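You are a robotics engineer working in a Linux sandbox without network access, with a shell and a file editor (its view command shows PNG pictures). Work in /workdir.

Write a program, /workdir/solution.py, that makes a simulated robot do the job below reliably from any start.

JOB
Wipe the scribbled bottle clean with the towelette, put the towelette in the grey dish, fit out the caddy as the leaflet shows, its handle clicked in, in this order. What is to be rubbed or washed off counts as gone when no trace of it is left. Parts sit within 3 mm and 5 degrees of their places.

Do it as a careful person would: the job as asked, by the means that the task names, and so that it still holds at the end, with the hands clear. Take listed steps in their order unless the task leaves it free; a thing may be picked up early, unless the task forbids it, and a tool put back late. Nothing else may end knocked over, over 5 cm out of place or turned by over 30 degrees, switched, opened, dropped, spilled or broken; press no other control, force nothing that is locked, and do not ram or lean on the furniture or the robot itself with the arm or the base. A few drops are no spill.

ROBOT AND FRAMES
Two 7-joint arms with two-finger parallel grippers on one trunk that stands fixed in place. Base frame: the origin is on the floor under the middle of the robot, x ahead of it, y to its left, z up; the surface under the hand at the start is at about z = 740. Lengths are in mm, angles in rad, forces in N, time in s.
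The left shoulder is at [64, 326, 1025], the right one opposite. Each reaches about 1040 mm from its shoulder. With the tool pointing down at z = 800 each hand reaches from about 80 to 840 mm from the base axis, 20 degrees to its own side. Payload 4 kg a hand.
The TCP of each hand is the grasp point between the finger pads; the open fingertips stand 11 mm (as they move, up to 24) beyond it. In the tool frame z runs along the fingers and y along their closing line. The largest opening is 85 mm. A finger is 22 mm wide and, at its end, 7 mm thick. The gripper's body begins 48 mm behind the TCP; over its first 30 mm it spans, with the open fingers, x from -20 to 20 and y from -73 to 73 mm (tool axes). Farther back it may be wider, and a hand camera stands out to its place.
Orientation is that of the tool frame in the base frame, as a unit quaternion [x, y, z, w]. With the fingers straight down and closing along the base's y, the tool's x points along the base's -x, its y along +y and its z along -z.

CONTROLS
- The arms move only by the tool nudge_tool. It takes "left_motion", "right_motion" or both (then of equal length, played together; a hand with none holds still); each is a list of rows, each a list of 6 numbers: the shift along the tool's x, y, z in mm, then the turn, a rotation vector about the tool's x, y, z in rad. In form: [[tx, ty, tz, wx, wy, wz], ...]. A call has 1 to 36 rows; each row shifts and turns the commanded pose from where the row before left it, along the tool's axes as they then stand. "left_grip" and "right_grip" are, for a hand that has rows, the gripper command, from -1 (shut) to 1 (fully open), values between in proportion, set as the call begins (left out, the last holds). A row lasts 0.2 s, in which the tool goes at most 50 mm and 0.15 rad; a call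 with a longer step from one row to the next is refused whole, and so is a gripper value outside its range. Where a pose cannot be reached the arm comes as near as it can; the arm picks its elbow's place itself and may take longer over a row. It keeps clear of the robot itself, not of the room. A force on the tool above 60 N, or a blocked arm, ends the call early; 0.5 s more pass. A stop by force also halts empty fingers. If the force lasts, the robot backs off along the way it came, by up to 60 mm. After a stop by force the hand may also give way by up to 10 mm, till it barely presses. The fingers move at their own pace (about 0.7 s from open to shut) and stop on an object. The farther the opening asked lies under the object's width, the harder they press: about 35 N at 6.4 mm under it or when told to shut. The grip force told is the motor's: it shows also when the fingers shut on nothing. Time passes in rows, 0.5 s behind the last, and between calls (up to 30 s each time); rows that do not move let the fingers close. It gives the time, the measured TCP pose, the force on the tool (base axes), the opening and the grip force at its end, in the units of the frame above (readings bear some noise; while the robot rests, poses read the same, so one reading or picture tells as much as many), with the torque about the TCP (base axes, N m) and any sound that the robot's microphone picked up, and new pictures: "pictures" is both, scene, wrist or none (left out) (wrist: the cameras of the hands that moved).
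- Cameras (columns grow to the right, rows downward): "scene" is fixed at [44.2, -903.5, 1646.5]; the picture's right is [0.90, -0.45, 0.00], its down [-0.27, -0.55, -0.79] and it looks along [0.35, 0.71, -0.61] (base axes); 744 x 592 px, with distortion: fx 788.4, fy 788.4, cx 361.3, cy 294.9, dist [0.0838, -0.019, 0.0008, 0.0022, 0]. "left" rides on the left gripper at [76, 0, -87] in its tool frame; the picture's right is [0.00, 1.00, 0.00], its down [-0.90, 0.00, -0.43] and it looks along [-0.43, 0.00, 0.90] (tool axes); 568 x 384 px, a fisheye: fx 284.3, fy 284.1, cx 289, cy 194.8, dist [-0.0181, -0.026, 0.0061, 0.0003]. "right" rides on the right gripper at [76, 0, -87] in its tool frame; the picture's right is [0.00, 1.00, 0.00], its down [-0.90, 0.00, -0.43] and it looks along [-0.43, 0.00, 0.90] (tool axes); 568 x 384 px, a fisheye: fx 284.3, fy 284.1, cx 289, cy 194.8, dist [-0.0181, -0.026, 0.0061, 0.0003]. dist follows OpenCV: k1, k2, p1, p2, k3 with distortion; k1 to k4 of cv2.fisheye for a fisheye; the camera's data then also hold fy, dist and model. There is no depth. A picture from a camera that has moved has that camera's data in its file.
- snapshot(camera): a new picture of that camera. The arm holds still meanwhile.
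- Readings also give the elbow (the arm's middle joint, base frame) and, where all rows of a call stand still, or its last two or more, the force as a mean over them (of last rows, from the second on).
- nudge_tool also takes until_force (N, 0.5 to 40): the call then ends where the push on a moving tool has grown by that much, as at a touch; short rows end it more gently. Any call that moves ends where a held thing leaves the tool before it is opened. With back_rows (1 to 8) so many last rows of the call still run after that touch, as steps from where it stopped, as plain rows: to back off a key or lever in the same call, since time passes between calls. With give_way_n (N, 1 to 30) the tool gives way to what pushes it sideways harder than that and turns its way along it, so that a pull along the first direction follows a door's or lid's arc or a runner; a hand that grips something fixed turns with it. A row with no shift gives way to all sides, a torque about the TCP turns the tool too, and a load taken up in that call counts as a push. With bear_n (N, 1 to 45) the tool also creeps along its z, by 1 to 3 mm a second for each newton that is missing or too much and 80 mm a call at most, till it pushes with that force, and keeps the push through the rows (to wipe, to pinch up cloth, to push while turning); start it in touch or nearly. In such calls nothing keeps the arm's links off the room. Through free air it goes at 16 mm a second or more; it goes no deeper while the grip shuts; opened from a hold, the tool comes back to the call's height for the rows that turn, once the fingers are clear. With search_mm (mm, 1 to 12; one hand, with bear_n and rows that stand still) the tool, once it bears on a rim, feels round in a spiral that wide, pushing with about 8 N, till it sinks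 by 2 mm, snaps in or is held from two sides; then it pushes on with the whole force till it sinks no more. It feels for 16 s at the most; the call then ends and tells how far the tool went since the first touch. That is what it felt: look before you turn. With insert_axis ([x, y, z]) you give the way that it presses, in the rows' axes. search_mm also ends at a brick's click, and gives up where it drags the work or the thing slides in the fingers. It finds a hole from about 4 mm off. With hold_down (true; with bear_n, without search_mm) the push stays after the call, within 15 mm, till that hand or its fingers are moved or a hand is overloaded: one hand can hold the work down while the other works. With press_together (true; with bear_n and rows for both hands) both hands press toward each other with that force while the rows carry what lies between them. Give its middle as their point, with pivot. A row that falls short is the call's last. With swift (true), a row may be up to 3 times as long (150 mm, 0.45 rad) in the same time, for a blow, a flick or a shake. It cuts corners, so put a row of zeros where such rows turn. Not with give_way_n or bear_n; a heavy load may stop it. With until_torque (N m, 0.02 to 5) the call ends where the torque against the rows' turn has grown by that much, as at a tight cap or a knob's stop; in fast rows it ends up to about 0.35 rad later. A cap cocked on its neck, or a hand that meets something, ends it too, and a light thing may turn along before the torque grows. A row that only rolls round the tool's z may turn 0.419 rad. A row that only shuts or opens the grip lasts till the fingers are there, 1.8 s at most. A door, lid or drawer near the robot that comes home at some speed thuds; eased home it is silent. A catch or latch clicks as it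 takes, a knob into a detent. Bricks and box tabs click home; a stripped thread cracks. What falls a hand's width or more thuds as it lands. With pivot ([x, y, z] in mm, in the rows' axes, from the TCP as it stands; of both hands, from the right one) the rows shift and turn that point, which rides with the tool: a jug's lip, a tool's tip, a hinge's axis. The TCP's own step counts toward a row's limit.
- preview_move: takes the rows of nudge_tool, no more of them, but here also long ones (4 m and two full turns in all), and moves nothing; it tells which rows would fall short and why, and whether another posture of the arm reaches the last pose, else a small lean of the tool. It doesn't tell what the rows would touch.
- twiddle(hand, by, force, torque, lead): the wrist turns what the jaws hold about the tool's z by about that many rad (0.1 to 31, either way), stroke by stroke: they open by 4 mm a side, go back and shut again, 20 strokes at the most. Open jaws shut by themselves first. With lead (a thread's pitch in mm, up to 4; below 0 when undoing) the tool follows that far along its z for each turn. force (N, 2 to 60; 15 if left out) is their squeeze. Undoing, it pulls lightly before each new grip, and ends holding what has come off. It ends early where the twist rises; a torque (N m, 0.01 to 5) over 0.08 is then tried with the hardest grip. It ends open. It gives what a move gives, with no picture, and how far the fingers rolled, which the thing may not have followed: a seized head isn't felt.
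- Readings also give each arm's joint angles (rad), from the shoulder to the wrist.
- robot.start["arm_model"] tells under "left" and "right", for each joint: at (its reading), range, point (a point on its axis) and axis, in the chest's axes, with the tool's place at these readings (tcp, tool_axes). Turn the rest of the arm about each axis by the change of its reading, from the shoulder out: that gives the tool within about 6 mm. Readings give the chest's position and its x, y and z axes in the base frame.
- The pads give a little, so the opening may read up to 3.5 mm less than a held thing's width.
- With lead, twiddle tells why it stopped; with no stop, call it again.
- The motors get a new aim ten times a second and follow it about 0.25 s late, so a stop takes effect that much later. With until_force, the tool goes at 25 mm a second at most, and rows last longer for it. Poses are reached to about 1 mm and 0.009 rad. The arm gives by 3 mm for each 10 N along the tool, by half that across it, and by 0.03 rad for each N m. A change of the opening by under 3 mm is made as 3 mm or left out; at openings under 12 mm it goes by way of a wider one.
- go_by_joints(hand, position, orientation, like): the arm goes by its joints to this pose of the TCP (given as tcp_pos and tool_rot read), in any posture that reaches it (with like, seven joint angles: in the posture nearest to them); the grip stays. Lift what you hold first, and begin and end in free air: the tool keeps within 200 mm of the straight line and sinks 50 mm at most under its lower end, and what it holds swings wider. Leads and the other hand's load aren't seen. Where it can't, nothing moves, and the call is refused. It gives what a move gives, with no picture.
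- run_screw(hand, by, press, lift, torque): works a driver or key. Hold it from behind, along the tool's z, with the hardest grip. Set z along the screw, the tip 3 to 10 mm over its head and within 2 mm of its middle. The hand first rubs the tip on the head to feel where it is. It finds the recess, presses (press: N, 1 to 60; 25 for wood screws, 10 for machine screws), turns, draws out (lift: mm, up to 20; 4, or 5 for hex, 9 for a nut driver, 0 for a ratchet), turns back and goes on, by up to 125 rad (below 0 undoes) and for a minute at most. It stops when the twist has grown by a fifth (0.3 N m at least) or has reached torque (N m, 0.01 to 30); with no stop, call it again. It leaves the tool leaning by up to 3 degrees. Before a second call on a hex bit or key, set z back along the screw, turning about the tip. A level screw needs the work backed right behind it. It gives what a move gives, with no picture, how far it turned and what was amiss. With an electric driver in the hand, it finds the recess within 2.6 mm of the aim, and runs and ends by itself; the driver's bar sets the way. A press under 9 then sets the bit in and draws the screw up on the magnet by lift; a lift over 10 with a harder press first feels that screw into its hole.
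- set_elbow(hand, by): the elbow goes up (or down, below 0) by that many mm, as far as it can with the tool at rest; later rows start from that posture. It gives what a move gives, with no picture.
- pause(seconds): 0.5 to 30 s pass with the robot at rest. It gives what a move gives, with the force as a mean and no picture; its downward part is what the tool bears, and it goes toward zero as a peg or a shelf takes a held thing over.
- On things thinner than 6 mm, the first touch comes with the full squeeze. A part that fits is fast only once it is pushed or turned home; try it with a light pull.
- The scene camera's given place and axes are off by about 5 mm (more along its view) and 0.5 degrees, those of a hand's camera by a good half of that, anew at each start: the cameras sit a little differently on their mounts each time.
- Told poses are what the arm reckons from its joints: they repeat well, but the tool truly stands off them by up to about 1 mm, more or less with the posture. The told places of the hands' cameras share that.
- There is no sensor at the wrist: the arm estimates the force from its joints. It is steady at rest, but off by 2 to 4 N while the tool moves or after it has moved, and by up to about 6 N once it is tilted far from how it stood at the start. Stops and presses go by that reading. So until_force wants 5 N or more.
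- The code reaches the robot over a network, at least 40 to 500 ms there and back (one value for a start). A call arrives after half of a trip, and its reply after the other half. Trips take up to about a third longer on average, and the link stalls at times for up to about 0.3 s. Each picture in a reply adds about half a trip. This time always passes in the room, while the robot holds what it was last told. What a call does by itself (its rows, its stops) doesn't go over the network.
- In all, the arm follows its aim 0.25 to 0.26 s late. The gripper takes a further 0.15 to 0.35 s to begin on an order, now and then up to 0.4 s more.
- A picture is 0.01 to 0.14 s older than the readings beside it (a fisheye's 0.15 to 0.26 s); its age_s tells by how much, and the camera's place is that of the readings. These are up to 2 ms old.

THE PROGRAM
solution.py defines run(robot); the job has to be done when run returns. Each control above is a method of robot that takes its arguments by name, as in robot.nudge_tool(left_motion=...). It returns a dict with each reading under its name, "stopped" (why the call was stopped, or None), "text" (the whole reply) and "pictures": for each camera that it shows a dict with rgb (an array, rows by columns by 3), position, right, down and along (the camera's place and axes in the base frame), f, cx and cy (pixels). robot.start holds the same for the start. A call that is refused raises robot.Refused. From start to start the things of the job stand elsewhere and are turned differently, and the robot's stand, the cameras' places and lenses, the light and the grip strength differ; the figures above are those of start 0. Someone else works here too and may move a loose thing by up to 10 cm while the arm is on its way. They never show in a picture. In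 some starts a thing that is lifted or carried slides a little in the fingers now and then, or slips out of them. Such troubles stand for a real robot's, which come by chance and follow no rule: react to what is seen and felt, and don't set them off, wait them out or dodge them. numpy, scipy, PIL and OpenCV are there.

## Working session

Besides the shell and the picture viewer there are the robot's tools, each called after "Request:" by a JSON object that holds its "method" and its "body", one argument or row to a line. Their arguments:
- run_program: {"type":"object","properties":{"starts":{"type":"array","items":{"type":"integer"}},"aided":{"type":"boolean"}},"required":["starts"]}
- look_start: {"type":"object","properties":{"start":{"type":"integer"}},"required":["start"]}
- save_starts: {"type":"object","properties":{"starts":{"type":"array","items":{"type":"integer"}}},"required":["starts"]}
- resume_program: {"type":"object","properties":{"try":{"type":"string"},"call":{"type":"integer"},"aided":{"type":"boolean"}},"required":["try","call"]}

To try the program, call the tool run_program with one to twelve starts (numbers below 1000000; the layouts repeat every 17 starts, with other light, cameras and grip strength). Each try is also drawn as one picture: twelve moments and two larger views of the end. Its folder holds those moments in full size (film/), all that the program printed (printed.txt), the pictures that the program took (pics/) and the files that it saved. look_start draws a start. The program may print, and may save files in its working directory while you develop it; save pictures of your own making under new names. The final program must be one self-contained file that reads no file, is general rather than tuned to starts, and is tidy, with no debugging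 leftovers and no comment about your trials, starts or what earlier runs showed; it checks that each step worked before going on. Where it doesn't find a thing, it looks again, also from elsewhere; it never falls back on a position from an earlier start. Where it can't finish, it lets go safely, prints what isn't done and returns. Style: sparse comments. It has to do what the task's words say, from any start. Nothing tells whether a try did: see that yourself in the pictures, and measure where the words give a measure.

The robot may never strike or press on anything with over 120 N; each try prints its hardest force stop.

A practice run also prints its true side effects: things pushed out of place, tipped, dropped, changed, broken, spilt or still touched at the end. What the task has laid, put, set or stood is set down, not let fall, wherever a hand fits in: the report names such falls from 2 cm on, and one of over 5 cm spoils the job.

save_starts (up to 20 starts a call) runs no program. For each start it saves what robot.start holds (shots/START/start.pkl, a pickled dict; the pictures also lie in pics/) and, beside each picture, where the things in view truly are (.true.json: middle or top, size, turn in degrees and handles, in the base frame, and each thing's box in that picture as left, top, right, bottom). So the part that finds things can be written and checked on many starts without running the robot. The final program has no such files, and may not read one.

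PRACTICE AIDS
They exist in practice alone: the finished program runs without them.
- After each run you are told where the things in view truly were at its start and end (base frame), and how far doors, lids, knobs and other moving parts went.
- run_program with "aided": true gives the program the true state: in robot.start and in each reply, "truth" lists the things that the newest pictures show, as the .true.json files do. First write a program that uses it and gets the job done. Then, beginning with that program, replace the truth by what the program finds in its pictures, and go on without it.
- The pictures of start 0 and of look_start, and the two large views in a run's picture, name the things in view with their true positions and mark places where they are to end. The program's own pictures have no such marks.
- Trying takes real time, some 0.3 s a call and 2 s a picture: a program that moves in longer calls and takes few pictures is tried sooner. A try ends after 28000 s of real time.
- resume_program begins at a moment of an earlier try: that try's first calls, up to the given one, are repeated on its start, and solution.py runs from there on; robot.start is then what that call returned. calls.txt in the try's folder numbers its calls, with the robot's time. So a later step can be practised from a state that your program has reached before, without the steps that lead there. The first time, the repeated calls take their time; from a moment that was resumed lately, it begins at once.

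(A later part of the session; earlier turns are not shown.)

```bash
cd /workdir/dev; cat src/00_geom.py src/10_motion.py
```

```text
"""Wipes the scribbled bottle, puts the towelette away and fits out the toiletry caddy."""
import contextlib
import copy
import math

import cv2
import numpy as np
from scipy import ndimage
from scipy.sparse.csgraph import dijkstra
from scipy.spatial import ConvexHull, KDTree
from scipy.spatial.transform import Rotation

TABLE = 740.0
UP = np.array([0.0, 0.0, 1.0])
DOWN = np.diag([-1.0, 1.0, -1.0, 1.0])


class Trouble(Exception):
    """A step did not work; it may be tried again."""


class NoWay(Trouble):
    """There is no free way for an arm."""


class GiveUp(Exception):
    """The job cannot be finished."""


# ---------------------------------------------------------------- geometry

def unit(v):
    v = np.asarray(v, float)
    return v / np.maximum(np.linalg.norm(v, axis=-1, keepdims=True), 1e-12)


def wrap(angle, period=2 * math.pi):
    return (angle + period / 2) % period - period / 2


def shift(x, y=None, z=None):
    T = np.eye(4)
    T[:3, 3] = x if y is None else (x, y, z)
    return T


def turn(x, y=None, z=None):
    T = np.eye(4)
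    T[:3, :3] = cv2.Rodrigues(np.array(x if y is None else (x, y, z), float))[0]
    return T


def upright(x, y, z, yaw):
    return shift(x, y, z) @ turn(0, 0, yaw)


def frame(point, x, z):
    T = shift(point)
    T[:3, :3] = np.c_[x, np.cross(z, x), z]
    return T


def stacked(rotations, points):
    poses = np.tile(np.eye(4), (len(points), 1, 1))
    poses[:, :3, :3], poses[:, :3, 3] = rotations.as_matrix(), points
    return poses


def inverse(T):
    out = np.eye(4)
    out[:3, :3] = T[:3, :3].T
    out[:3, 3] = -T[:3, :3].T @ T[:3, 3]
    return out


def carry(T, points):
    """Points carried by a pose, or by each of a stack of poses."""
    points = np.asarray(points, float)
    if T.ndim == 2:
        return points @ T[:3, :3].T + T[:3, 3]
    return points @ T[:, :3, :3].transpose(0, 2, 1) + T[:, None, :3, 3]


def rotvec(T):
    return Rotation.from_matrix(T[..., :3, :3]).as_rotvec()


def gap(A, B):
    """Distance and angle between two poses."""
    D = inverse(A) @ B
    return np.linalg.norm(D[:3, 3]), np.linalg.norm(rotvec(D))


def raised(T, dz):
    return shift(0, 0, dz) @ T


def turned_in_place(T, vector):
    return shift(T[:3, 3]) @ turn(vector) @ shift(-T[:3, 3]) @ T


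def between(A, B, t):
    out = A @ turn(t * rotvec(inverse(A) @ B))
    out[:3, 3] = A[:3, 3] + t * (B[:3, 3] - A[:3, 3])
    return out


def lean_and_yaw(T):
    """Splits an orientation into a yaw and, after it, a turn about a level axis."""
    axis = np.cross(UP, T[:3, 2])
    lean = unit(axis) * math.atan2(np.linalg.norm(axis), T[2, 2])
    rest = turn(-lean) @ T
    return lean, math.atan2(rest[1, 0], rest[0, 0])


def yaw_of(T):
    return lean_and_yaw(T)[1]


def tilt_of(T):
    return math.acos(np.clip(T[2, 2], -1, 1))


def heading(angle):
    return np.array([math.cos(angle), math.sin(angle), 0.0])


def hanging(point, yaw, lean=(0, 0, 0)):
    """A tool pose: fingers down, turned by yaw, then leant."""
    return shift(point) @ turn(lean) @ turn(0, 0, yaw) @ DOWN


def box_distance(points, box):
    """Signed distance to a box (middle, half sizes, radius of its upright edges)."""
    middle, half, radius = box
    q = np.abs(points - middle) - half
    flat = q[..., :2] + radius
    side = np.linalg.norm(np.maximum(flat, 0), axis=-1) + np.minimum(flat.max(-1), 0) - radius
    top = q[..., 2]
    return np.hypot(np.maximum(side, 0), np.maximum(top, 0)) + np.minimum(np.maximum(side, top), 0)


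def ball_gaps(balls, others):
    """The gap between each ball and the nearest of the others; both come as middles and radii."""
    (points, radii), (middles, sizes) = balls, others
    squares = (points ** 2).sum(1)[:, None] + (middles ** 2).sum(1) - 2 * points @ middles.T
    return (np.sqrt(np.maximum(squares, 0)) - sizes).min(1) - radii


def block(x, y, z, radius=0.0):
    """A box from its ranges along the three axes."""
    low, high = np.array([x, y, z], float).T
    return (low + high) / 2, (high - low) / 2, radius


# ---------------------------------------------------------------- the arms

UPPER_ARM, FOREARM, HAND_LENGTH = 420.8, 314.5, 309.5
FULL_OPENING = 85.3
ROW_MM, ROW_RAD = 47.0, 0.142


def tip_reach(opening):
    """How far the fingertips stand beyond the TCP."""
    return math.sqrt(57.15 ** 2 - (opening / 2 - 5.1) ** 2) - 32.0


def hand_balls(opening):
    """Balls (x, y, z, radius) that fill the gripper, its camera and the wrist."""
    w, tip = opening / 2, tip_reach(opening)
    knuckle = np.array([w + 23, tip - 49])
    crank = np.array([np.interp(opening, (0, 38, 85), v) for v in ((55, 61, 62), (-63, -71, -85))])
    finger = [(x, w + 3.5, tip - 3.5, 3.5) for x in (-7.5, 0, 7.5)]
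    finger += [(x, w + 6.5, tip - s, 6.5) for x in (-5, 5) for s in (12, 20, 28, 36)]
    finger += [(x, *(knuckle + t * (crank - knuckle)), 8.5) for x in (-4, 4) for t in (0, .33, .66, 1)]
    finger += [(x, w + 9 + t * (4 - w), tip - 46 - t * (tip + 38), 8) for x in (-10, 10) for t in (0, .3, .6)]
    finger += [(0, 12, -63, 15), (0, 22, -84, 20), (0, 24, -116, 14), (21, 12, -116, 14), (-21, 12, -116, 14),
               (62, 28, -157, 22)]
    middle = [(82, 0, -99, 20), (52, 0, -116, 11), (62, 0, -157, 22), (-42, 0, -98, 21), (0, 0, -135, 39),
              (0, 0, -172, 41), (0, 0, -212, 41), (0, 0, -255, 46), (0, 0, -305, 55)]
    finger = np.array(finger)
    return np.vstack([finger, finger * (1, -1, 1, 1), middle])


def limb_balls(shoulder, elbow, wrist):
    steps = np.linspace(0, 1, 6)[:-1, None]
    points = np.concatenate([a[..., None, :] + steps * (b - a)[..., None, :]
                             for a, b in ((np.broadcast_to(shoulder, elbow.shape), elbow), (elbow, wrist))], -2)
    return points, np.full(points.shape[-2], 58.0)


def posture(shoulder, poses):
    """Wrist, elbow (raised), reach, wrist bend and wrist roll for a stack of tool poses."""
    z = poses[:, :3, 2]
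    wrist = poses[:, :3, 3] - HAND_LENGTH * z
    reach = np.linalg.norm(wrist - shoulder, axis=1)
    out = (wrist - shoulder) / reach[:, None]
    span = np.minimum(reach, UPPER_ARM + FOREARM - 0.1)
    along = (UPPER_ARM ** 2 - FOREARM ** 2 + span ** 2) / (2 * span)
    height = np.sqrt(np.maximum(UPPER_ARM ** 2 - along ** 2, 0))
    elbow = shoulder + along[:, None] * out + height[:, None] * unit(UP - out * out[:, 2:])
    fore = np.einsum('ni,nij->nj', unit(wrist - elbow), poses[:, :3, :3])
    return wrist, elbow, reach, np.arccos(np.clip(fore[:, 2], -1, 1)), np.arctan2(fore[:, 1], fore[:, 0])


def resampled(keys, speed=1.0):
    """One pose a row along a chain of poses, eased in and out."""
    lengths = [max(d / ROW_MM, a / ROW_RAD) for d, a in (gap(A, B) for A, B in zip(keys, keys[1:]))]
    marks = np.concatenate([[0], np.cumsum(lengths)])
    steps = []
    while sum(steps) < marks[-1] or not steps:
        n = len(steps) + 1
        steps = [min(speed, 0.3 * (min(i, n - 1 - i) + 1)) for i in range(n)]
    poses = []
    for s in np.cumsum(steps) * marks[-1] / sum(steps):
        i = min(np.searchsorted(marks, s, side='right') - 1, len(lengths) - 1)
        poses.append(between(keys[i], keys[i + 1], min((s - marks[i]) / max(lengths[i], 1e-9), 1.0)))
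    return poses


def state_of(T):
    """A tool pose as position, yaw and the lean in the yawed frame."""
    lean, yaw = lean_and_yaw(T @ DOWN)
    return np.array([*T[:3, 3], yaw, *carry(turn(0, 0, -yaw), lean)[:2]])


def poses_of(states):
    spins = Rotation.from_rotvec(states[:, 3:4] * UP) * Rotation.from_rotvec(np.c_[states[:, 4:], np.zeros(len(states))])
    return stacked(spins, states[:, :3]) @ DOWN


class Hand:
    """One arm: readings, moves, and the search for free ways."""

    def __init__(self, cell, side):
        self.cell, self.side = cell, side
        start = cell.robot.start
        foot = start['arm_model'][side]['point'][0]
        self.shoulder = np.array(start['chest position']) + (foot[0], foot[1], 0)
        self.sign = 1 if side == 'left' else -1
        self.aim = self.at
        self.load = None
        self.grasp = None
        self.hold = None
        self.pinch = 0.0
        self.busy = False
        self.astray = False
        self.wary = False

    def reading(self, name):
        return self.cell.reply[f'{self.side}_{name}']

    @property
    def at(self):
        T = shift(self.reading('tcp_pos'))
        T[:3, :3] = Rotation.from_quat(self.reading('tool_rot')).as_matrix()
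        return T

    @property
    def opening(self):
        return self.reading('opening')

    @property
    def force(self):
        return np.array(self.reading('wrist_force'))

    @property
    def other(self):
        return self.cell.right if self.side == 'left' else self.cell.left

    def bearing(self, point):
        return math.atan2(point[1] - self.shoulder[1], point[0] - self.shoulder[0])

    def send(self, poses, width=None, **options):
        """Runs one row for each pose. Returns why it stopped, if it did."""
        for first in range(0, len(poses), 36):
            rows = []
            for T in poses[first:first + 36]:
                step = inverse(self.aim) @ T
                rows.append([round(float(v), 5) for v in (*step[:3, 3], *rotvec(step))])
                self.aim = T
            order = {f'{self.side}_motion': rows}
            if width is not None:
                order[f'{self.side}_grip'] = float(np.clip(2 * width / FULL_OPENING - 1, -1, 1))
            reply = self.cell.call('nudge_tool', **order, **options)
            why = reply['stopped'] or ('out of reach' in reply['text'] and 'out of reach')
            distance, angle = gap(self.aim, self.at)
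            if why or distance > 2.2 or angle > 0.02:
                self.aim = self.at
            if why:
                return why
        return None

    def line(self, *keys, speed=1.0, **options):
        """Goes straight from pose to pose, slowing down at each."""
        legs = zip((self.aim, *keys), keys)
        return self.send([T for leg in legs for T in resampled(leg, speed)], **options)

    def move(self, *keys, **options):
        why = self.line(*keys, **options)
        if why:
            raise Trouble(f'the {self.side} hand was stopped: {why}')

    def grip(self, width):
        self.send([self.aim], width)

    def settle(self, goal, mm=0.7, rad=0.005, tries=4):
        """Corrects the pose until the reading is that near to the goal."""
        for _ in range(tries):
            distance, angle = gap(self.at, goal)
            if distance <= mm and angle <= rad:
                return
            self.aim = between(self.aim, self.at, 0.5) if distance > 1.2 or angle > 0.009 else self.aim
            self.line(goal)

    def holding(self):
        """Whether the load is still between the fingers."""
        if self.reading('finger_force') < 8:
            self.send([self.aim] * 4)
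        return self.opening > 0.45 * self.pinch

    def insist(self):
        if not self.holding():
            raise Trouble(f'the {self.load.name} has slipped out of the {self.side} hand')

    def mind_elbow(self):
        sag = posture(self.shoulder, self.at[None])[1][0, 2] - self.reading('elbow')[2]
        if sag > 50:
            self.cell.call('set_elbow', hand=self.side, by=float(sag))

    def raise_elbow(self, goal):
        """Goes to a pose by the joints, into the posture that the planning assumes."""
        _, _, _, bend, roll = posture(self.shoulder, goal[None])
        like = [-self.sign * self.bearing(goal[:3, 3]), 0.3, 0.0, 1.4, 0.0, bend[0], -self.sign * roll[0]]
        self.cell.call('go_by_joints', hand=self.side, position=goal[:3, 3].tolist(),
                       orientation=Rotation.from_matrix(goal[:3, :3]).as_quat().tolist(),
                       like=[float(v) for v in like])
        self.aim = goal if gap(goal, self.at)[0] < 3 else self.at

    def balls(self, loaded=True):
        """Middles and radii of balls that fill this arm and its load as they stand."""
        T, hand = self.at, self.outline(self.opening, self.load if loaded else None, self.grasp)
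        limb, radii = limb_balls(self.shoulder, np.array(self.reading('elbow')), carry(T, (0, 0, -HAND_LENGTH)))
        return np.vstack([carry(T, hand[:, :3]), limb]), np.concatenate([hand[:, 3], radii])

    @staticmethod
    def outline(opening, load=None, grasp=None):
        balls = hand_balls(opening)
        if load is None:
            return balls
        return np.vstack([balls, np.c_[carry(inverse(grasp), load.balls[:, :3]), load.balls[:, 3]]])

    def slack(self, poses):
        """How far each pose is from the arm's limits; below 0 it is beyond them."""
        _, _, reach, bend, roll = posture(self.shoulder, poses)
        return np.min([(729 - reach) / 100, (reach - 290) / 100, 1.97 - bend, bend - 0.3, 2.85 - np.abs(roll)], 0)

    def swept(self, poses, opening, load=None, grasp=None):
        """Middles and radii of balls that fill this arm and its load at all of the poses."""
        balls = self.outline(opening, load, grasp)
        wrist, elbow = posture(self.shoulder, poses)[:2]
        limb, limb_radii = limb_balls(self.shoulder, elbow, wrist)
        points = np.concatenate([carry(poses, balls[:, :3]), limb[:, 3:]], 1)
        return points.reshape(-1, 3), np.tile(np.concatenate([balls[:, 3], limb_radii[3:]]), len(poses))

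    def room(self, poses, opening, load=None, grasp=None, ignore=(), apart=25.0):
        """The free distance round the arm, and its load, at each pose. The other arm counts as so much nearer."""
        balls = self.swept(poses, opening, load, grasp)
        free = np.minimum(self.cell.distance(*balls, (load, self.load, self.other.load, *ignore)), 80.0)
        if apart is not None:
            free = np.minimum(free, ball_gaps(balls, self.other.balls(self.other.load not in (load, *ignore))) - apart)
        return free.reshape(len(poses), -1).min(1)

    def unwound(self, states):
        """The states with their yaws on the branch on which the wrist's roll stays within its range."""
        states = np.array(states)
        wrist, _, _, _, roll = posture(self.shoulder, poses_of(states))
        level = np.arctan2(*(wrist - self.shoulder).T[1::-1]) + math.pi + roll
        states[:, 3] = level + wrap(states[:, 3] - level)
        return states

    def waypoints(self, a, b, count):
        """States to go by: over both ends at several heights, and scattered along the way."""
        rng = np.random.default_rng(count)
        states = [np.r_[p[:2], z, q[3:]] for p in (a, b) for q in (a, b)
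                  for z in (p[2] + 25, *np.arange(min(a[2], b[2]) + 45, 1150, 45)) if z > p[2]]
        hub = self.shoulder + (390, -self.sign * 130, 0)
        share, turned, leant, drawn, rise = rng.random((5, count, 1))
        points = a[:3] + share * (b[:3] - a[:3]) + rng.normal(size=(count, 3)) * (90, 90, 0)
        points += drawn ** 3 * (hub - points) + rise ** 3 * (1150 - points[:, 2:]) * UP
        turns = a[3:] + turned * (b[3:] - a[3:])
        turns[:, 1:] *= np.clip(3 * leant - 1, 0, 1)
        turns[count // 2:] += rng.normal(size=(count - count // 2, 3)) * (0.6, 0.25, 0.25)
        return self.unwound(np.vstack([*states, np.c_[points, turns]]))

    def route(self, start, goal, opening, load=None, grasp=None, apart=25.0):
        """The legs of a short free way within reach, or None. A load gets room to slide down, if there is any."""
        roomy = load and self.way(start, goal, (opening, load, grasp), apart, 38.0, 0.5, (110,))
        return roomy or self.way(start, goal, (opening, load, grasp), apart, 14.0, 0.12, (70, 260))

    def way(self, start, goal, burden, apart, margin, ramp, counts):
        a, b = self.unwound([state_of(start), state_of(goal)])
        tight = self.room(np.array([start, goal]), *burden, apart=apart) - 1.5
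        least = min(0.0, self.slack(np.array([start, goal])).min() - 0.02)

        def passable(poses):
            away = np.linalg.norm(poses[:, None, :3, 3] - (a[:3], b[:3]), axis=-1)
            wanted = np.minimum((tight + np.maximum(0.12 * away, ramp * (away - 25))).min(1), margin)
            return self.room(poses, *burden, apart=apart) >= wanted

        def leg(p, q):
            n = math.ceil(max(np.linalg.norm(q[:3] - p[:3]) / 16, np.linalg.norm(q[3:] - p[3:]) / 0.09, 1))
            poses = poses_of(np.linspace(p, q, n + 1))
            if self.slack(poses).min() < least or np.abs(np.diff(posture(self.shoulder, poses)[4])).max() > 1:
                return None
            return poses if passable(poses[n // 8::max(n // 4, 1)]).all() and passable(poses).all() else None

        direct = leg(a, np.r_[b[:3], a[3] + wrap(b[3] - a[3]), b[4:]])
        if direct is not None:
            return [direct]
        for count in counts:
            states = self.waypoints(a, b, count)
            states = states[self.slack(poses_of(states)) >= least]
            states = np.vstack([a, b, states[passable(poses_of(states))] if len(states) else states])
            length = np.linalg.norm(states[:, None, :3] - states[:, :3], axis=-1) / ROW_MM
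            angle = np.linalg.norm(states[:, None, 3:] - states[:, 3:], axis=-1) / ROW_RAD
            height = np.maximum(states[:, 2] - min(a[2], b[2]), 0) * (burden[1] is not None) / 160
            cost = (np.maximum(length, angle) + 0.3 * length) * (1 + height + height[:, None]) + 1.5
            legs = {}
            while len(legs) < 3 * count:
                total, before = dijkstra(cost, indices=0, return_predecessors=True)
                chain = [1]
                if not np.isfinite(total[chain[0]]):
                    break
                while chain[0]:
                    chain.insert(0, before[chain[0]])
                steps = list(zip(chain, chain[1:]))
                for i, j in steps:
                    if (i, j) not in legs:
                        legs[i, j] = leg(states[i], states[j])
                    if legs[i, j] is None:
                        cost[i, j] = cost[j, i] = 0
                        break
                else:
                    return [legs[step] for step in steps]
        return None

    def travel(self, goal, width=None):
        """Goes to a pose along a free way; the other arm makes room unless it is at work."""
        burden = max(self.opening, width or 0), self.load, self.grasp
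        apart = 0.0 if self.other.busy else 25.0
        can_yield = not (self.other.busy or self.other.parked)
        cramped = self.room(goal[None], *burden)[0] < min(14, self.room(goal[None], *burden, apart=None)[0])
        way = None if cramped and can_yield else self.route(self.aim, goal, *burden, apart)
        if way is None and can_yield:
            self.other.park()
            way = self.route(self.aim, goal, *burden, apart)
        if way is None:
            raise NoWay(f'no free way for the {self.side} hand')
        self.follow(way, width)

    def claim(self, poses, opening, ignore):
        """Has the other arm make room if it is in the way of these poses."""
        free = [self.room(poses, opening, ignore=ignore, apart=apart).min() for apart in (20.0, None)]
        if free[0] < min(free[1], 0):
            self.other.park()

    def follow(self, way, width=None):
        why = self.send([T for leg in way for T in resampled(leg)], width)
        if why:
            raise Trouble(f'the {self.side} hand was stopped: {why}')

    @property
    def rest(self):
        return hanging(self.shoulder + (370, self.sign * 130, 45), -self.sign * 1.6)

    @property
    def parked(self):
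        return np.linalg.norm(self.at[:3, 3] - self.rest[:3, 3]) < 30

    def park(self):
        if self.parked:
            return
        point = self.rest[:3, 3]
        roll = posture(self.shoulder, self.aim[None])[4][0]
        goals = [hanging(point, self.bearing(point) + math.pi + float(np.clip(roll, -2, 2)))]
        if self.load is not None:
            goals.insert(0, shift(point - self.aim[:3, 3]) @ self.aim)
        for goal in goals:
            way = self.slack(goal[None])[0] > 0 and self.route(self.aim, goal, self.opening, self.load, self.grasp)
            if way:
                return self.follow(way)
        raise NoWay(f'the {self.side} hand cannot get out of the way')
```

```bash
cd /workdir/dev; cat src/20_things.py src/22_grasps.py src/25_palette.py
```

```text
# ---------------------------------------------------------------- the things

WOOD, PALE, TEAL, PURPLE, YELLOW, BROWN, GREEN, CREAM, PINK, BLUE, SKY, DARK, FLOOR, PRINT = range(14)
FLIP = turn(0, 0, math.pi)
CADDY_FLOOR, HANDLE_SEAT, LUG_TOP = 3.8, 52.0, 70.0

# How far a pose may be off: shifts along x, y, z and turns about them.
STANDING = np.array([20, 20, 0.2, 0.0012, 0.0012, 0.5])
IN_SLOT = np.array([3, 2, 0.3, 0.06, 0.003, 0.03])
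IN_CADDY = np.array([5, 5, 2, 0.04, 0.04, 0.15])
IN_HAND = np.array([2, 0.4, 3, 0.012, 0.05, 0.035])
SWINGING = np.array([0.3, 0.2, 1.5, 0.002, 0.04, 0.003])
PROPPED = np.array([1.5, 3, 0.2, 0.06, 0.015, 0.02])
LOOSE = np.array([12, 12, 12, 0.25, 0.25, 0.25])


def loft(*sections, x=0.0, power=2.0):
    """Rings round the z axis from rows (z, half x, half y, corner x, corner y, colour of the band after it)."""
    angles = (np.arange(24) + 0.5) * math.pi / 12
    way = np.c_[np.cos(angles), np.sin(angles)]
    way = np.sign(way) * np.abs(way) ** (2 / power)
    rings = [np.c_[np.sign(way) * (hx - rx, hy - ry) + way * (rx, ry) * 1.005 + (x, 0), np.full(24, z)]
             for z, hx, hy, rx, ry, _ in sections]
    return np.array(rings), np.array([[s[-1]] * 24 for s in sections[:-1]])


def solid(*sections, roundness=(1, 1), **shape):
    """A closed loft from rows (z, half x, half y, colour)."""
    (low, _, _, first), (high, _, _, last) = sections[0], sections[-1]
    rows = ((low, 0.01, 0.01, first), *sections, (high, 0.01, 0.01, last))
    return loft(*[(z, hx, hy, roundness[0] * hx, roundness[1] * hy, colour) for z, hx, hy, colour in rows], **shape)


def tray(hx, hy, corner, height, wall, floor, colour, draft=0.0):
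    rows = ((0, draft), (height, 0), (height, wall), (floor, wall + draft))
    walls = [(z, hx - d, hy - d, corner - d / 2, corner - d / 2, colour) for z, d in rows]
    return loft((0, *[0.01] * 4, colour), *walls, (floor, *[0.01] * 4, colour))


def tray_boxes(hx, hy, height, wall, floor):
    sides = [block((-hx + 3, hx - 3), sorted((s * hy, s * (hy - wall))), (0, height)) for s in (1, -1)]
    ends = [block(sorted((s * hx, s * (hx - wall))), (-hy + 3, hy - 3), (0, height)) for s in (1, -1)]
    return [*sides, *ends, block((-hx + 3, hx - 3), (-hy + 3, hy - 3), (0, floor))]


def pipe(path):
    """A round bar in the xz plane from rows (x, z, direction, radius, colour)."""
    angles = np.arange(16)[:, None] * math.pi / 8
    rings = [(x, 0, z) + r * (np.cos(angles) * (math.sin(a), 0, -math.cos(a)) + np.sin(angles) * (0, 1, 0))
             for x, z, a, r, _ in path]
    return np.array(rings), np.array([[row[-1]] * 16 for row in path[:-1]])


def column(hx, hy, z0, z1, radius=None):
    return block((-hx, hx), (-hy, hy), (z0, z1), min(hx, hy) if radius is None else radius)


class Thing:
    """A rigid thing: boxes for keeping clear of it, and a coloured surface for finding it."""

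    def __init__(self, name, boxes, parts, samples=170):
        self.name, self.boxes = name, boxes
        self.pose = None
        self.since = 0
        self.play = STANDING
        self.doubted = False
        self.vouched = False
        self.front_known = False
        self.leeway = 0.0
        self.grasps = []
        self.rests = [np.eye(4)]
        self.round = False
        self.crown = np.inf
        self.colour = WOOD
        self.parts = parts
        low, high = np.min([m - h for m, h, _ in boxes], 0), np.max([m + h for m, h, _ in boxes], 0)
        self.middle, self.half = (low + high) / 2, (high - low) / 2
        self.balls = np.vstack([self.filling(*box) for box in boxes])
        if parts:
            self.mesh(parts, samples)

    @staticmethod
    def filling(middle, half, _):
        radius = min(half.min(), 11.0)
        axes = [np.linspace(radius - h, h - radius, 1 + math.ceil((h - radius) / 9)) for h in half]
        grid = np.stack(np.meshgrid(*axes), -1).reshape(-1, 3)
        return np.c_[grid + middle, np.full(len(grid), radius)]

    def mesh(self, parts, samples):
        quads, edges = [], []
        for rings, colours in parts:
            ahead = np.roll(rings, -1, 1)
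            a, b, c, d = rings[:-1], ahead[:-1], ahead[1:], rings[1:]
            cross = np.cross(c - a, d - b) / 2
            face = np.dstack([unit(cross), colours])
            quads.append(np.dstack([a, b, c, d, face, np.linalg.norm(cross, axis=-1)]).reshape(-1, 17))
            edges.append(np.dstack([a, d, face, np.roll(face, 1, 1)]).reshape(-1, 14))
            edges.append(np.dstack([c[:-1], d[:-1], face[1:], face[:-1]]).reshape(-1, 14))
        quads, edges = np.vstack(quads), np.vstack(edges)
        areas = np.cumsum(quads[:, 16])
        quads = quads[np.searchsorted(areas, (np.arange(samples) + 0.5) * areas[-1] / samples)]
        u, v = (np.arange(samples)[:, None] * (0.7549, 0.5698) % 1).T[..., None]
        a, b, c, d = quads[:, :12].reshape(-1, 4, 3).transpose(1, 0, 2)
        self.points = (a + u * (b - a)) * (1 - v) + (d + u * (c - d)) * v
        self.normals, self.colours = quads[:, 12:15], quads[:, 15].astype(int)
        self.colour = np.bincount(self.colours).argmax()
        self.patch = areas[-1] / samples
        lengths = np.linalg.norm(edges[:, 3:6] - edges[:, :3], axis=1)
        bent = (np.abs(edges[:, 6:10] - edges[:, 10:]).max(1) > 0.01) & (lengths > 0.3)
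        counts = np.ceil(lengths / 6).astype(int) * bent
        shares = np.concatenate([(np.arange(n) + 0.5) / n for n in counts if n])[:, None]
        edges = np.repeat(edges, counts, 0)
        run = edges[:, 3:6] - edges[:, :3]
        self.edge_points = edges[:, :3] + shares * run
        self.edge_runs = run / np.repeat(counts, counts)[:, None]
        self.edge_faces = edges[:, 6:].reshape(-1, 2, 4)

    def distance(self, points):
        return np.min([box_distance(points, box) for box in self.boxes], 0)

    @property
    def centre(self):
        return carry(self.pose, self.middle)

    @property
    def pivot(self):
        """A level frame under the thing's middle."""
        low = carry(self.pose, self.edge_points)[:, 2].min()
        return upright(*self.centre[:2], low, yaw_of(self.pose))

    @property
    def freedom(self):
        """The play for refining the pose; an outline does not tell how a round bottle is turned."""
        return self.play * (1, 1, 1, 1, 1, 0.002 if self.round and tilt_of(self.pose) < 0.3 else 1)

    def moved(self, pose, since, play):
        self.pose, self.since, self.play = pose, since, play
        self.doubted = self.vouched = False


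def bottle(name, boxes, parts, round_=False):
    thing = Thing(name, boxes, parts)
    thing.round, thing.crown = round_, 2 * thing.half[2] - 0.1
    hy = thing.half[1]
    thing.rests += [shift(0, 0, hy) @ turn(s * math.pi / 2, 0, 0) for s in (1, -1)]
    return thing


def make_bottles():
    conditioner = bottle('conditioner bottle', [column(27, 16, 0, 106, 11), column(14, 14, 106, 132)], [
        solid((0, 26, 15, PURPLE), (2, 27, 16, PURPLE), (95, 27, 16, PURPLE), (101, 25.8, 15.7, PURPLE),
              (105.5, 22.2, 15, PURPLE), (108, 16, 14, PURPLE), power=3.4),
        solid((108, 13.7, 13.7, DARK), (130, 13.7, 13.7, DARK), (132, 12.6, 12.6, DARK))])
    rings, colours = solid((0, 17.6, 17.6, GREEN), (2, 19, 19, GREEN), (39, 19, 19, GREEN), (73, 19, 19, GREEN),
                           (98, 19, 19, GREEN), (103, 17, 17, GREEN), (106, 11.5, 11.5, CREAM),
                           (128, 11.5, 11.5, CREAM))
    colours[3, 14:21] = CREAM
    oil = bottle('hair oil', [column(19, 19, 0, 104), column(11.5, 11.5, 104, 128)], [(rings, colours)], True)
    foam = bottle('bath foam', [column(28, 16, 0, 100, 11), column(25, 15, 100, 126, 11)], [
        solid((0, 27, 15, YELLOW), (2, 28, 16, YELLOW), (90, 28, 16, YELLOW), (100.5, 24.8, 13.8, BROWN),
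              (124, 22.7, 13.7, BROWN), (126, 21.7, 13, BROWN), power=3)])
    tube = bottle('hand cream', [column(16.5, 16.5, 0, 20), column(21, 16, 20, 65), column(23.5, 10, 65, 95),
                                 column(25, 5, 95, 120)], [
        solid((0, 16.3, 16.3, PALE), (17, 16.3, 16.3, PINK), (45, 18, 14.5, PINK), (80, 21.5, 8.8, PINK),
              (120, 24.3, 1.2, PINK))])
    deodorant = bottle('deodorant', [column(25, 15, 0, 112, 13)], [
        solid((0, 23.5, 13.5, BLUE), (3, 25, 15, BLUE), (90, 25, 15, BLUE), (104, 23.5, 14.4, BLUE),
              (112, 21.5, 13, BLUE), power=2.4)])
    talc = bottle('talc', [column(22, 22, 0, 114)], [
        solid((0, 20.5, 20.5, PALE), (3, 22, 22, PALE), (90, 22, 22, PALE), (96, 20, 20, SKY),
              (112, 20, 20, SKY), (114, 18.6, 18.6, SKY))], True)
    return conditioner, oil, foam, tube, deodorant, talc


def make_divider(name, half):
    thin = (0.002, 0.1)
    thing = Thing(name, [column(half, 1.5, 0, 56, 0), column(19, 1.5, 56, 76, 0)],
                  [solid((0, half, 1.5, PALE), (56, half, 1.5, PALE), roundness=thin),
                   solid((56, 20, 1.5, PALE), (76, 17, 1.5, PALE), roundness=thin)])
    thing.rests = [shift(0, 0, 1.5) @ turn(math.pi / 2, 0, 0)]
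    return thing


def make_handle():
    up, arch = math.pi / 2, np.linspace(0, math.pi / 2, 7)
    side = [*[(124.5, z, up, r, TEAL) for z, r in ((0, 0.1), (0, 3), (18, 3.7), (18, 6.4), (29, 6.4), (30, 6))],
            *[(84.5 + 40 * math.cos(a), 90 + 40 * math.sin(a), up + a, 6, TEAL) for a in arch],
            (50, 130, 2 * up, 6, PALE), (50, 130, 2 * up, 7.5, PALE), (46, 130, 2 * up, 8.8, PALE)]
    back = [(-x, z, 4 * up - a, r, before[-1]) for (x, z, a, r, _), before in zip(side, side[:1] + side)][::-1]
    boxes = [block((-52, 52), (-8.9, 8.9), (121, 139)), block((-102, 102), (-6.5, 6.5), (123, 136.5))]
    for s in (1, -1):
        boxes += [block(sorted((s * a, s * b)), (-r, r), z, r) for a, b, r, z in (
            (118, 131, 6.5, (18, 106)), (120.8, 128.2, 3.7, (0, 18)), (112, 126, 6.5, (106, 120)),
            (101, 117, 6.5, (117, 131)))]
    thing = Thing('handle', boxes, [pipe(side + back)], 220)
    thing.rests = [shift(0, 0, 5.5) @ turn(math.pi / 2 - 0.026, 0, 0)]
    return thing


def make_caddy():
    lugs = [solid((38, 7.1, 7.1, TEAL), (70, 7.1, 7.1, TEAL), x=x) for x in (-124.5, 124.5)]
    boxes = [block((x - 7, x + 7), (-7, 7), (38, 70), 7) for x in (-124.5, 124.5)]
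    return Thing('caddy', tray_boxes(117.5, 73, 70, 3.3, 3.8) + boxes,
                 [tray(117.2, 73.1, 11, 70, 3.3, 3.8, TEAL, 0.8), *lugs], 260)


def make_dish():
    return Thing('dish', tray_boxes(95, 72.5, 22, 4, 3), [tray(94.4, 72.2, 14, 22, 3, 3, PALE, 2.3)])


def make_stand():
    return Thing('stand', [column(136, 75, 0, 24, 8)], [])


def make_kit(places):
    """The parts that wait in the stand, as one thing."""
    parts = [(carry(place, rings), colours) for thing, place in places.items() for rings, colours in thing.parts]
    parts = [(np.maximum(rings, (-np.inf, -np.inf, 24)), colours) for rings, colours in parts]
    return Thing('stand', [column(131, 68, 24, 145, 0)], parts, 500)


def make_towelette():
    return Thing('towelette', [column(63, 63, 0, 6, 0)],
                 [solid((0, 62, 62, PALE), (4, 62, 62, PALE), roundness=(0.1, 0.1))])


def make_bundle():
    """The towelette as it hangs from the fingers."""
    return Thing('bundle', [column(62, 45, 0, 30, 20), column(55, 25, 30, 60, 10)], [])


def make_leaflet():
    rings, colours = solid((0, 210, 0.5, PRINT), (307, 210, 0.5, PRINT), roundness=(0.002, 0.1))
    sheet = carry(shift(0, -96, 0) @ turn(-0.53, 0, 0), rings)
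    steps = [block((-210, 210), (-96 + 15.5 * i, 96), (26.5 * i, 26.5 * (i + 1))) for i in range(10)]
    return Thing('leaflet', steps, [(sheet, colours)], 500)


# ---------------------------------------------------------------- grasps

SEAT, CARRY, WIPE = 'seat', 'carry', 'wipe'


class Grasp:
    """A tool pose in a thing's frame, with the thing's width between the pads and the job that it is fit for."""

    def __init__(self, thing, pose, cost, role=SEAT, spare=14.0):
        self.pose, self.cost, self.role = pose, cost, role
        cloud = carry(inverse(pose), np.vstack([thing.edge_points + s * thing.edge_runs for s in (-0.3, 0, 0.3)]))
        self.width = 30.0
        for _ in range(2):
            tip = tip_reach(self.width)
            pinched = cloud[(np.abs(cloud[:, 0]) < 11) & (np.abs(cloud[:, 2] - tip + 18.5) < 18.5)]
            self.width = min(2 * np.abs(pinched[:, 1]).max(initial=0), 80.0)
        self.opening = min(self.width + spare, FULL_OPENING)
        swept = cloud[(np.abs(cloud[:, 0]) < 25) & (np.abs(cloud[:, 1]) < self.opening / 2 + 15)]
        self.run_in = float(np.clip(tip - swept[:, 2].min(initial=0) + 30, 65, 95))
        self.sound = 2 < self.width < 78
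        self.failures = 0
        for opening, back in ((self.width, 0), (self.opening, 0), (self.opening, 20), (self.opening, 40)):
            balls = hand_balls(opening)
            balls = balls[balls[:, 2] < tip - (42 if opening == self.width else -9)]
            gaps = KDTree(cloud).query(balls[:, :3] - (0, 0, back))[0] - balls[:, 3]
            self.sound = self.sound and gaps.min() > 0.5


def from_above(z, spin, pitch, roll=0.0, x=0.0):
    return shift(x, 0, z) @ turn(roll, 0, 0) @ turn(0, 0, spin) @ turn(0, pitch, 0) @ DOWN


def bottle_grasps(thing, height, cap=None):
    """From above or aslant at the given height of the TCP, lower down for a lying bottle, and by the cap."""
    spins = np.arange(0, 2 * math.pi, math.pi / (8 if thing.round else 2))
    pitches = np.array([0, 0.2, -0.2, 0.4, -0.4, 0.6, -0.6, 0.8, -0.8])
    for spin in spins:
        across = 0.0 if thing.round else 0.7 * abs(math.sin(spin))
        for pitch in pitches:
            yield Grasp(thing, from_above(height - 12 * abs(math.sin(pitch)), spin, pitch), across + abs(pitch))
        wide, thick = thing.half[:2] if across > 0.3 else thing.half[1::-1]
        for pitch, share in ((0.8, 1.4), (1.0, 1.4), (1.3, 1.4), (1.57, 1.4), (1.3, 1), (1.57, 1), (1.9, 1), (2.2, 1)):
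            beyond = tip_reach(2 * wide) + (11 * abs(math.cos(pitch)) - min(thick, 20) + 4) / math.sin(pitch)
            for side in (1, -1):
                pose = from_above(share * thing.half[2], spin, side * pitch) @ shift(0, 0, -max(beyond, 0))
                yield Grasp(thing, pose, across + pitch, CARRY)
    for spin in np.arange(0, 2 * math.pi, math.pi / 6) if cap else ():
        for pitch in pitches:
            z = cap + 25.5 * math.cos(pitch) + 11 * abs(math.sin(pitch))
            yield Grasp(thing, from_above(z, spin, pitch), 0.8 + 1.3 * abs(pitch))


def wiping_grasps(thing):
    """Across the width of the shoulders, with the hand's camera over the front."""
    for lean in (0.26, 0.42, 0.1):
        pose = from_above(98, math.pi / 2, 0, lean)
        yield Grasp(thing, pose, 0.5 + 3 * abs(lean - 0.26), WIPE)


def divider_grasps(thing):
    """By the edges of the tab, by the faces, and across the plate when it lies flat."""
    length = thing.half[0]
    for side in (1, -1):
        for pitch in (0, 0.15, -0.15, 0.3, -0.3, 0.45, -0.45, 0.6, -0.6):
            pose = from_above(59.5, side * math.pi / 2, pitch) @ shift(0, 0, -tip_reach(39))
            yield Grasp(thing, pose, abs(pitch))
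        spin = (1 - side) * math.pi / 2
        for pitch in (0, 0.35, -0.35):
            yield Grasp(thing, from_above(74, spin, pitch), 1 + abs(pitch))
        for x in (length - 20, 20 - length):
            for z, pitch in ((56, 0), (44, math.copysign(0.8, x)), (28, math.copysign(1.57, x)), (0, math.pi)):
                yield Grasp(thing, from_above(z, spin, pitch, x=x), 2, CARRY)
        for x in sorted({0, 56, -56, length - 14, 14 - length}):
            for roll in (math.pi / 2, -math.pi / 2):
                for depth in (1.0, 8.0):
                    pose = from_above(28 if x else 38, spin, 0, x=x)
                    pose = turned_in_place(pose, (roll, 0, 0)) @ shift(0, 0, depth - tip_reach(56 if x else 76))
                    yield Grasp(thing, pose, 1.5 + abs(x) / 200 - depth / 20, CARRY, 10)


def handle_grasps(thing):
    """Round the sleeve from any side, and by the bar next to it."""
    for spin in (0, math.pi):
        for roll in (0, 0.2, -0.2, 0.4, -0.4, 0.6, -0.6):
            for pitch in (0, 0.25, -0.25):
                pose = from_above(130, spin, pitch, roll) @ shift(0, 0, -8)
                yield Grasp(thing, pose, abs(roll) + 1.5 * abs(pitch), spare=18)
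        for roll in (1.0, -1.0, 1.3, -1.3, 1.57, -1.57, 1.9, -1.9):
            for x in (0, 38, -38, 68, -68):
                for depth in (7.5, 15):
                    pose = from_above(130, spin, 0, roll, x) @ shift(0, 0, depth - tip_reach(18))
                    yield Grasp(thing, pose, 1.5 + abs(x) / 100 - depth / 30, CARRY)


def grasps_of(thing):
    tops = {'conditioner bottle': (108, 108.5), 'hair oil': (107, 106.5), 'bath foam': (119,), 'hand cream': (114,),
            'deodorant': (105,), 'talc': (104,)}
    if thing.name in tops:
        grasps = list(bottle_grasps(thing, *tops[thing.name]))
        grasps += wiping_grasps(thing) if thing.name == 'conditioner bottle' else []
    else:
        grasps = handle_grasps(thing) if thing.name == 'handle' else divider_grasps(thing)
    return [grasp for grasp in grasps if grasp.sound]


# Colour classes as mixtures: class, weight, mean features, root of the inverse covariance.
PALETTE = [
    (WOOD, 3.78, 4.495, 0.277, 0.548, 6.91, 0.50, 1.29, 38.34, -26.35, 20.04),
    (WOOD, 0.97, 4.689, 0.217, 0.401, 5.02, 2.57, 2.50, 31.81, -16.39, 17.60),
    (WOOD, 0.25, 4.286, 0.221, 0.448, 4.49, 1.22, 1.93, 23.55, -23.88, 18.72),
    (PALE, 0.49, 5.193, -0.004, 0.084, 7.79, 1.68, 0.65, 37.15, -31.79, 27.67),
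    (PALE, 0.64, 4.883, -0.054, 0.035, 5.79, -2.16, -0.03, 39.59, -19.31, 29.57),
    (PALE, 1.37, 4.584, 0.049, 0.166, 3.95, 1.35, 1.60, 25.59, -24.48, 27.16),
    (PALE, 0.60, 4.547, -0.151, 0.068, 3.90, -2.22, 1.53, 22.55, -7.55, 30.02),
    (TEAL, 0.60, 4.391, -0.506, 0.032, 4.62, -1.56, 0.23, 5.66, -5.74, 21.28),
    (TEAL, 1.40, 4.602, -0.664, -0.017, 4.19, -1.83, 0.30, 10.58, -6.14, 27.66),
    (PURPLE, 0.24, 3.840, 0.231, -0.243, 2.76, 0.24, -0.40, 6.97, 6.30, 7.02),
    (PURPLE, 0.76, 3.785, 0.498, -0.391, 4.78, 2.82, 1.63, 13.09, 12.04, 7.37),
    (YELLOW, 0.96, 4.097, 0.196, 1.212, 4.87, 1.92, 2.35, 32.54, -9.22, 10.23),
    (YELLOW, 0.04, 3.831, 0.101, 0.465, 3.40, -4.41, -1.45, 17.34, -20.46, 7.52),
    (BROWN, 0.12, 3.869, 0.311, 0.534, 5.47, 2.46, 0.40, 26.43, -8.52, 11.83),
    (BROWN, 0.48, 4.348, 0.250, 0.341, 4.10, 5.53, 2.14, 31.74, -29.27, 23.28),
    (GREEN, 0.65, 3.818, -0.444, 0.614, 4.52, 2.09, 3.41, 13.98, -6.34, 18.72),
    (GREEN, 0.35, 4.013, -0.260, 0.576, 4.94, 1.07, 3.90, 8.31, -2.81, 14.19),
    (CREAM, 0.30, 4.952, 0.028, 0.210, 3.84, 0.75, 3.11, 28.46, -15.11, 29.36),
    (PINK, 0.86, 4.478, 0.349, 0.183, 5.23, 1.30, 2.88, 31.59, -7.56, 26.06),
    (PINK, 0.14, 4.421, 0.274, 0.169, 4.98, 0.01, 0.71, 25.84, -11.17, 22.40),
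    (BLUE, 0.75, 4.042, -0.334, -0.379, 4.21, 0.76, 0.66, 10.45, -8.05, 22.51),
    (BLUE, 0.25, 4.237, -0.095, -0.234, 3.38, 0.71, -1.47, 11.47, -13.15, 17.40),
    (SKY, 0.40, 5.008, -0.159, -0.035, 5.26, -0.30, 0.40, 31.09, -18.09, 32.81),
    (DARK, 0.39, 3.551, -0.029, 0.051, 3.21, -0.36, 0.35, 24.40, -9.90, 21.09),
    (DARK, 0.31, 4.024, -0.144, 0.172, 3.05, -1.54, 2.17, 18.66, -5.35, 23.42),
    (FLOOR, 0.30, 4.641, 0.018, 0.302, 5.49, -1.11, -0.31, 40.80, -23.47, 27.45),
]
```

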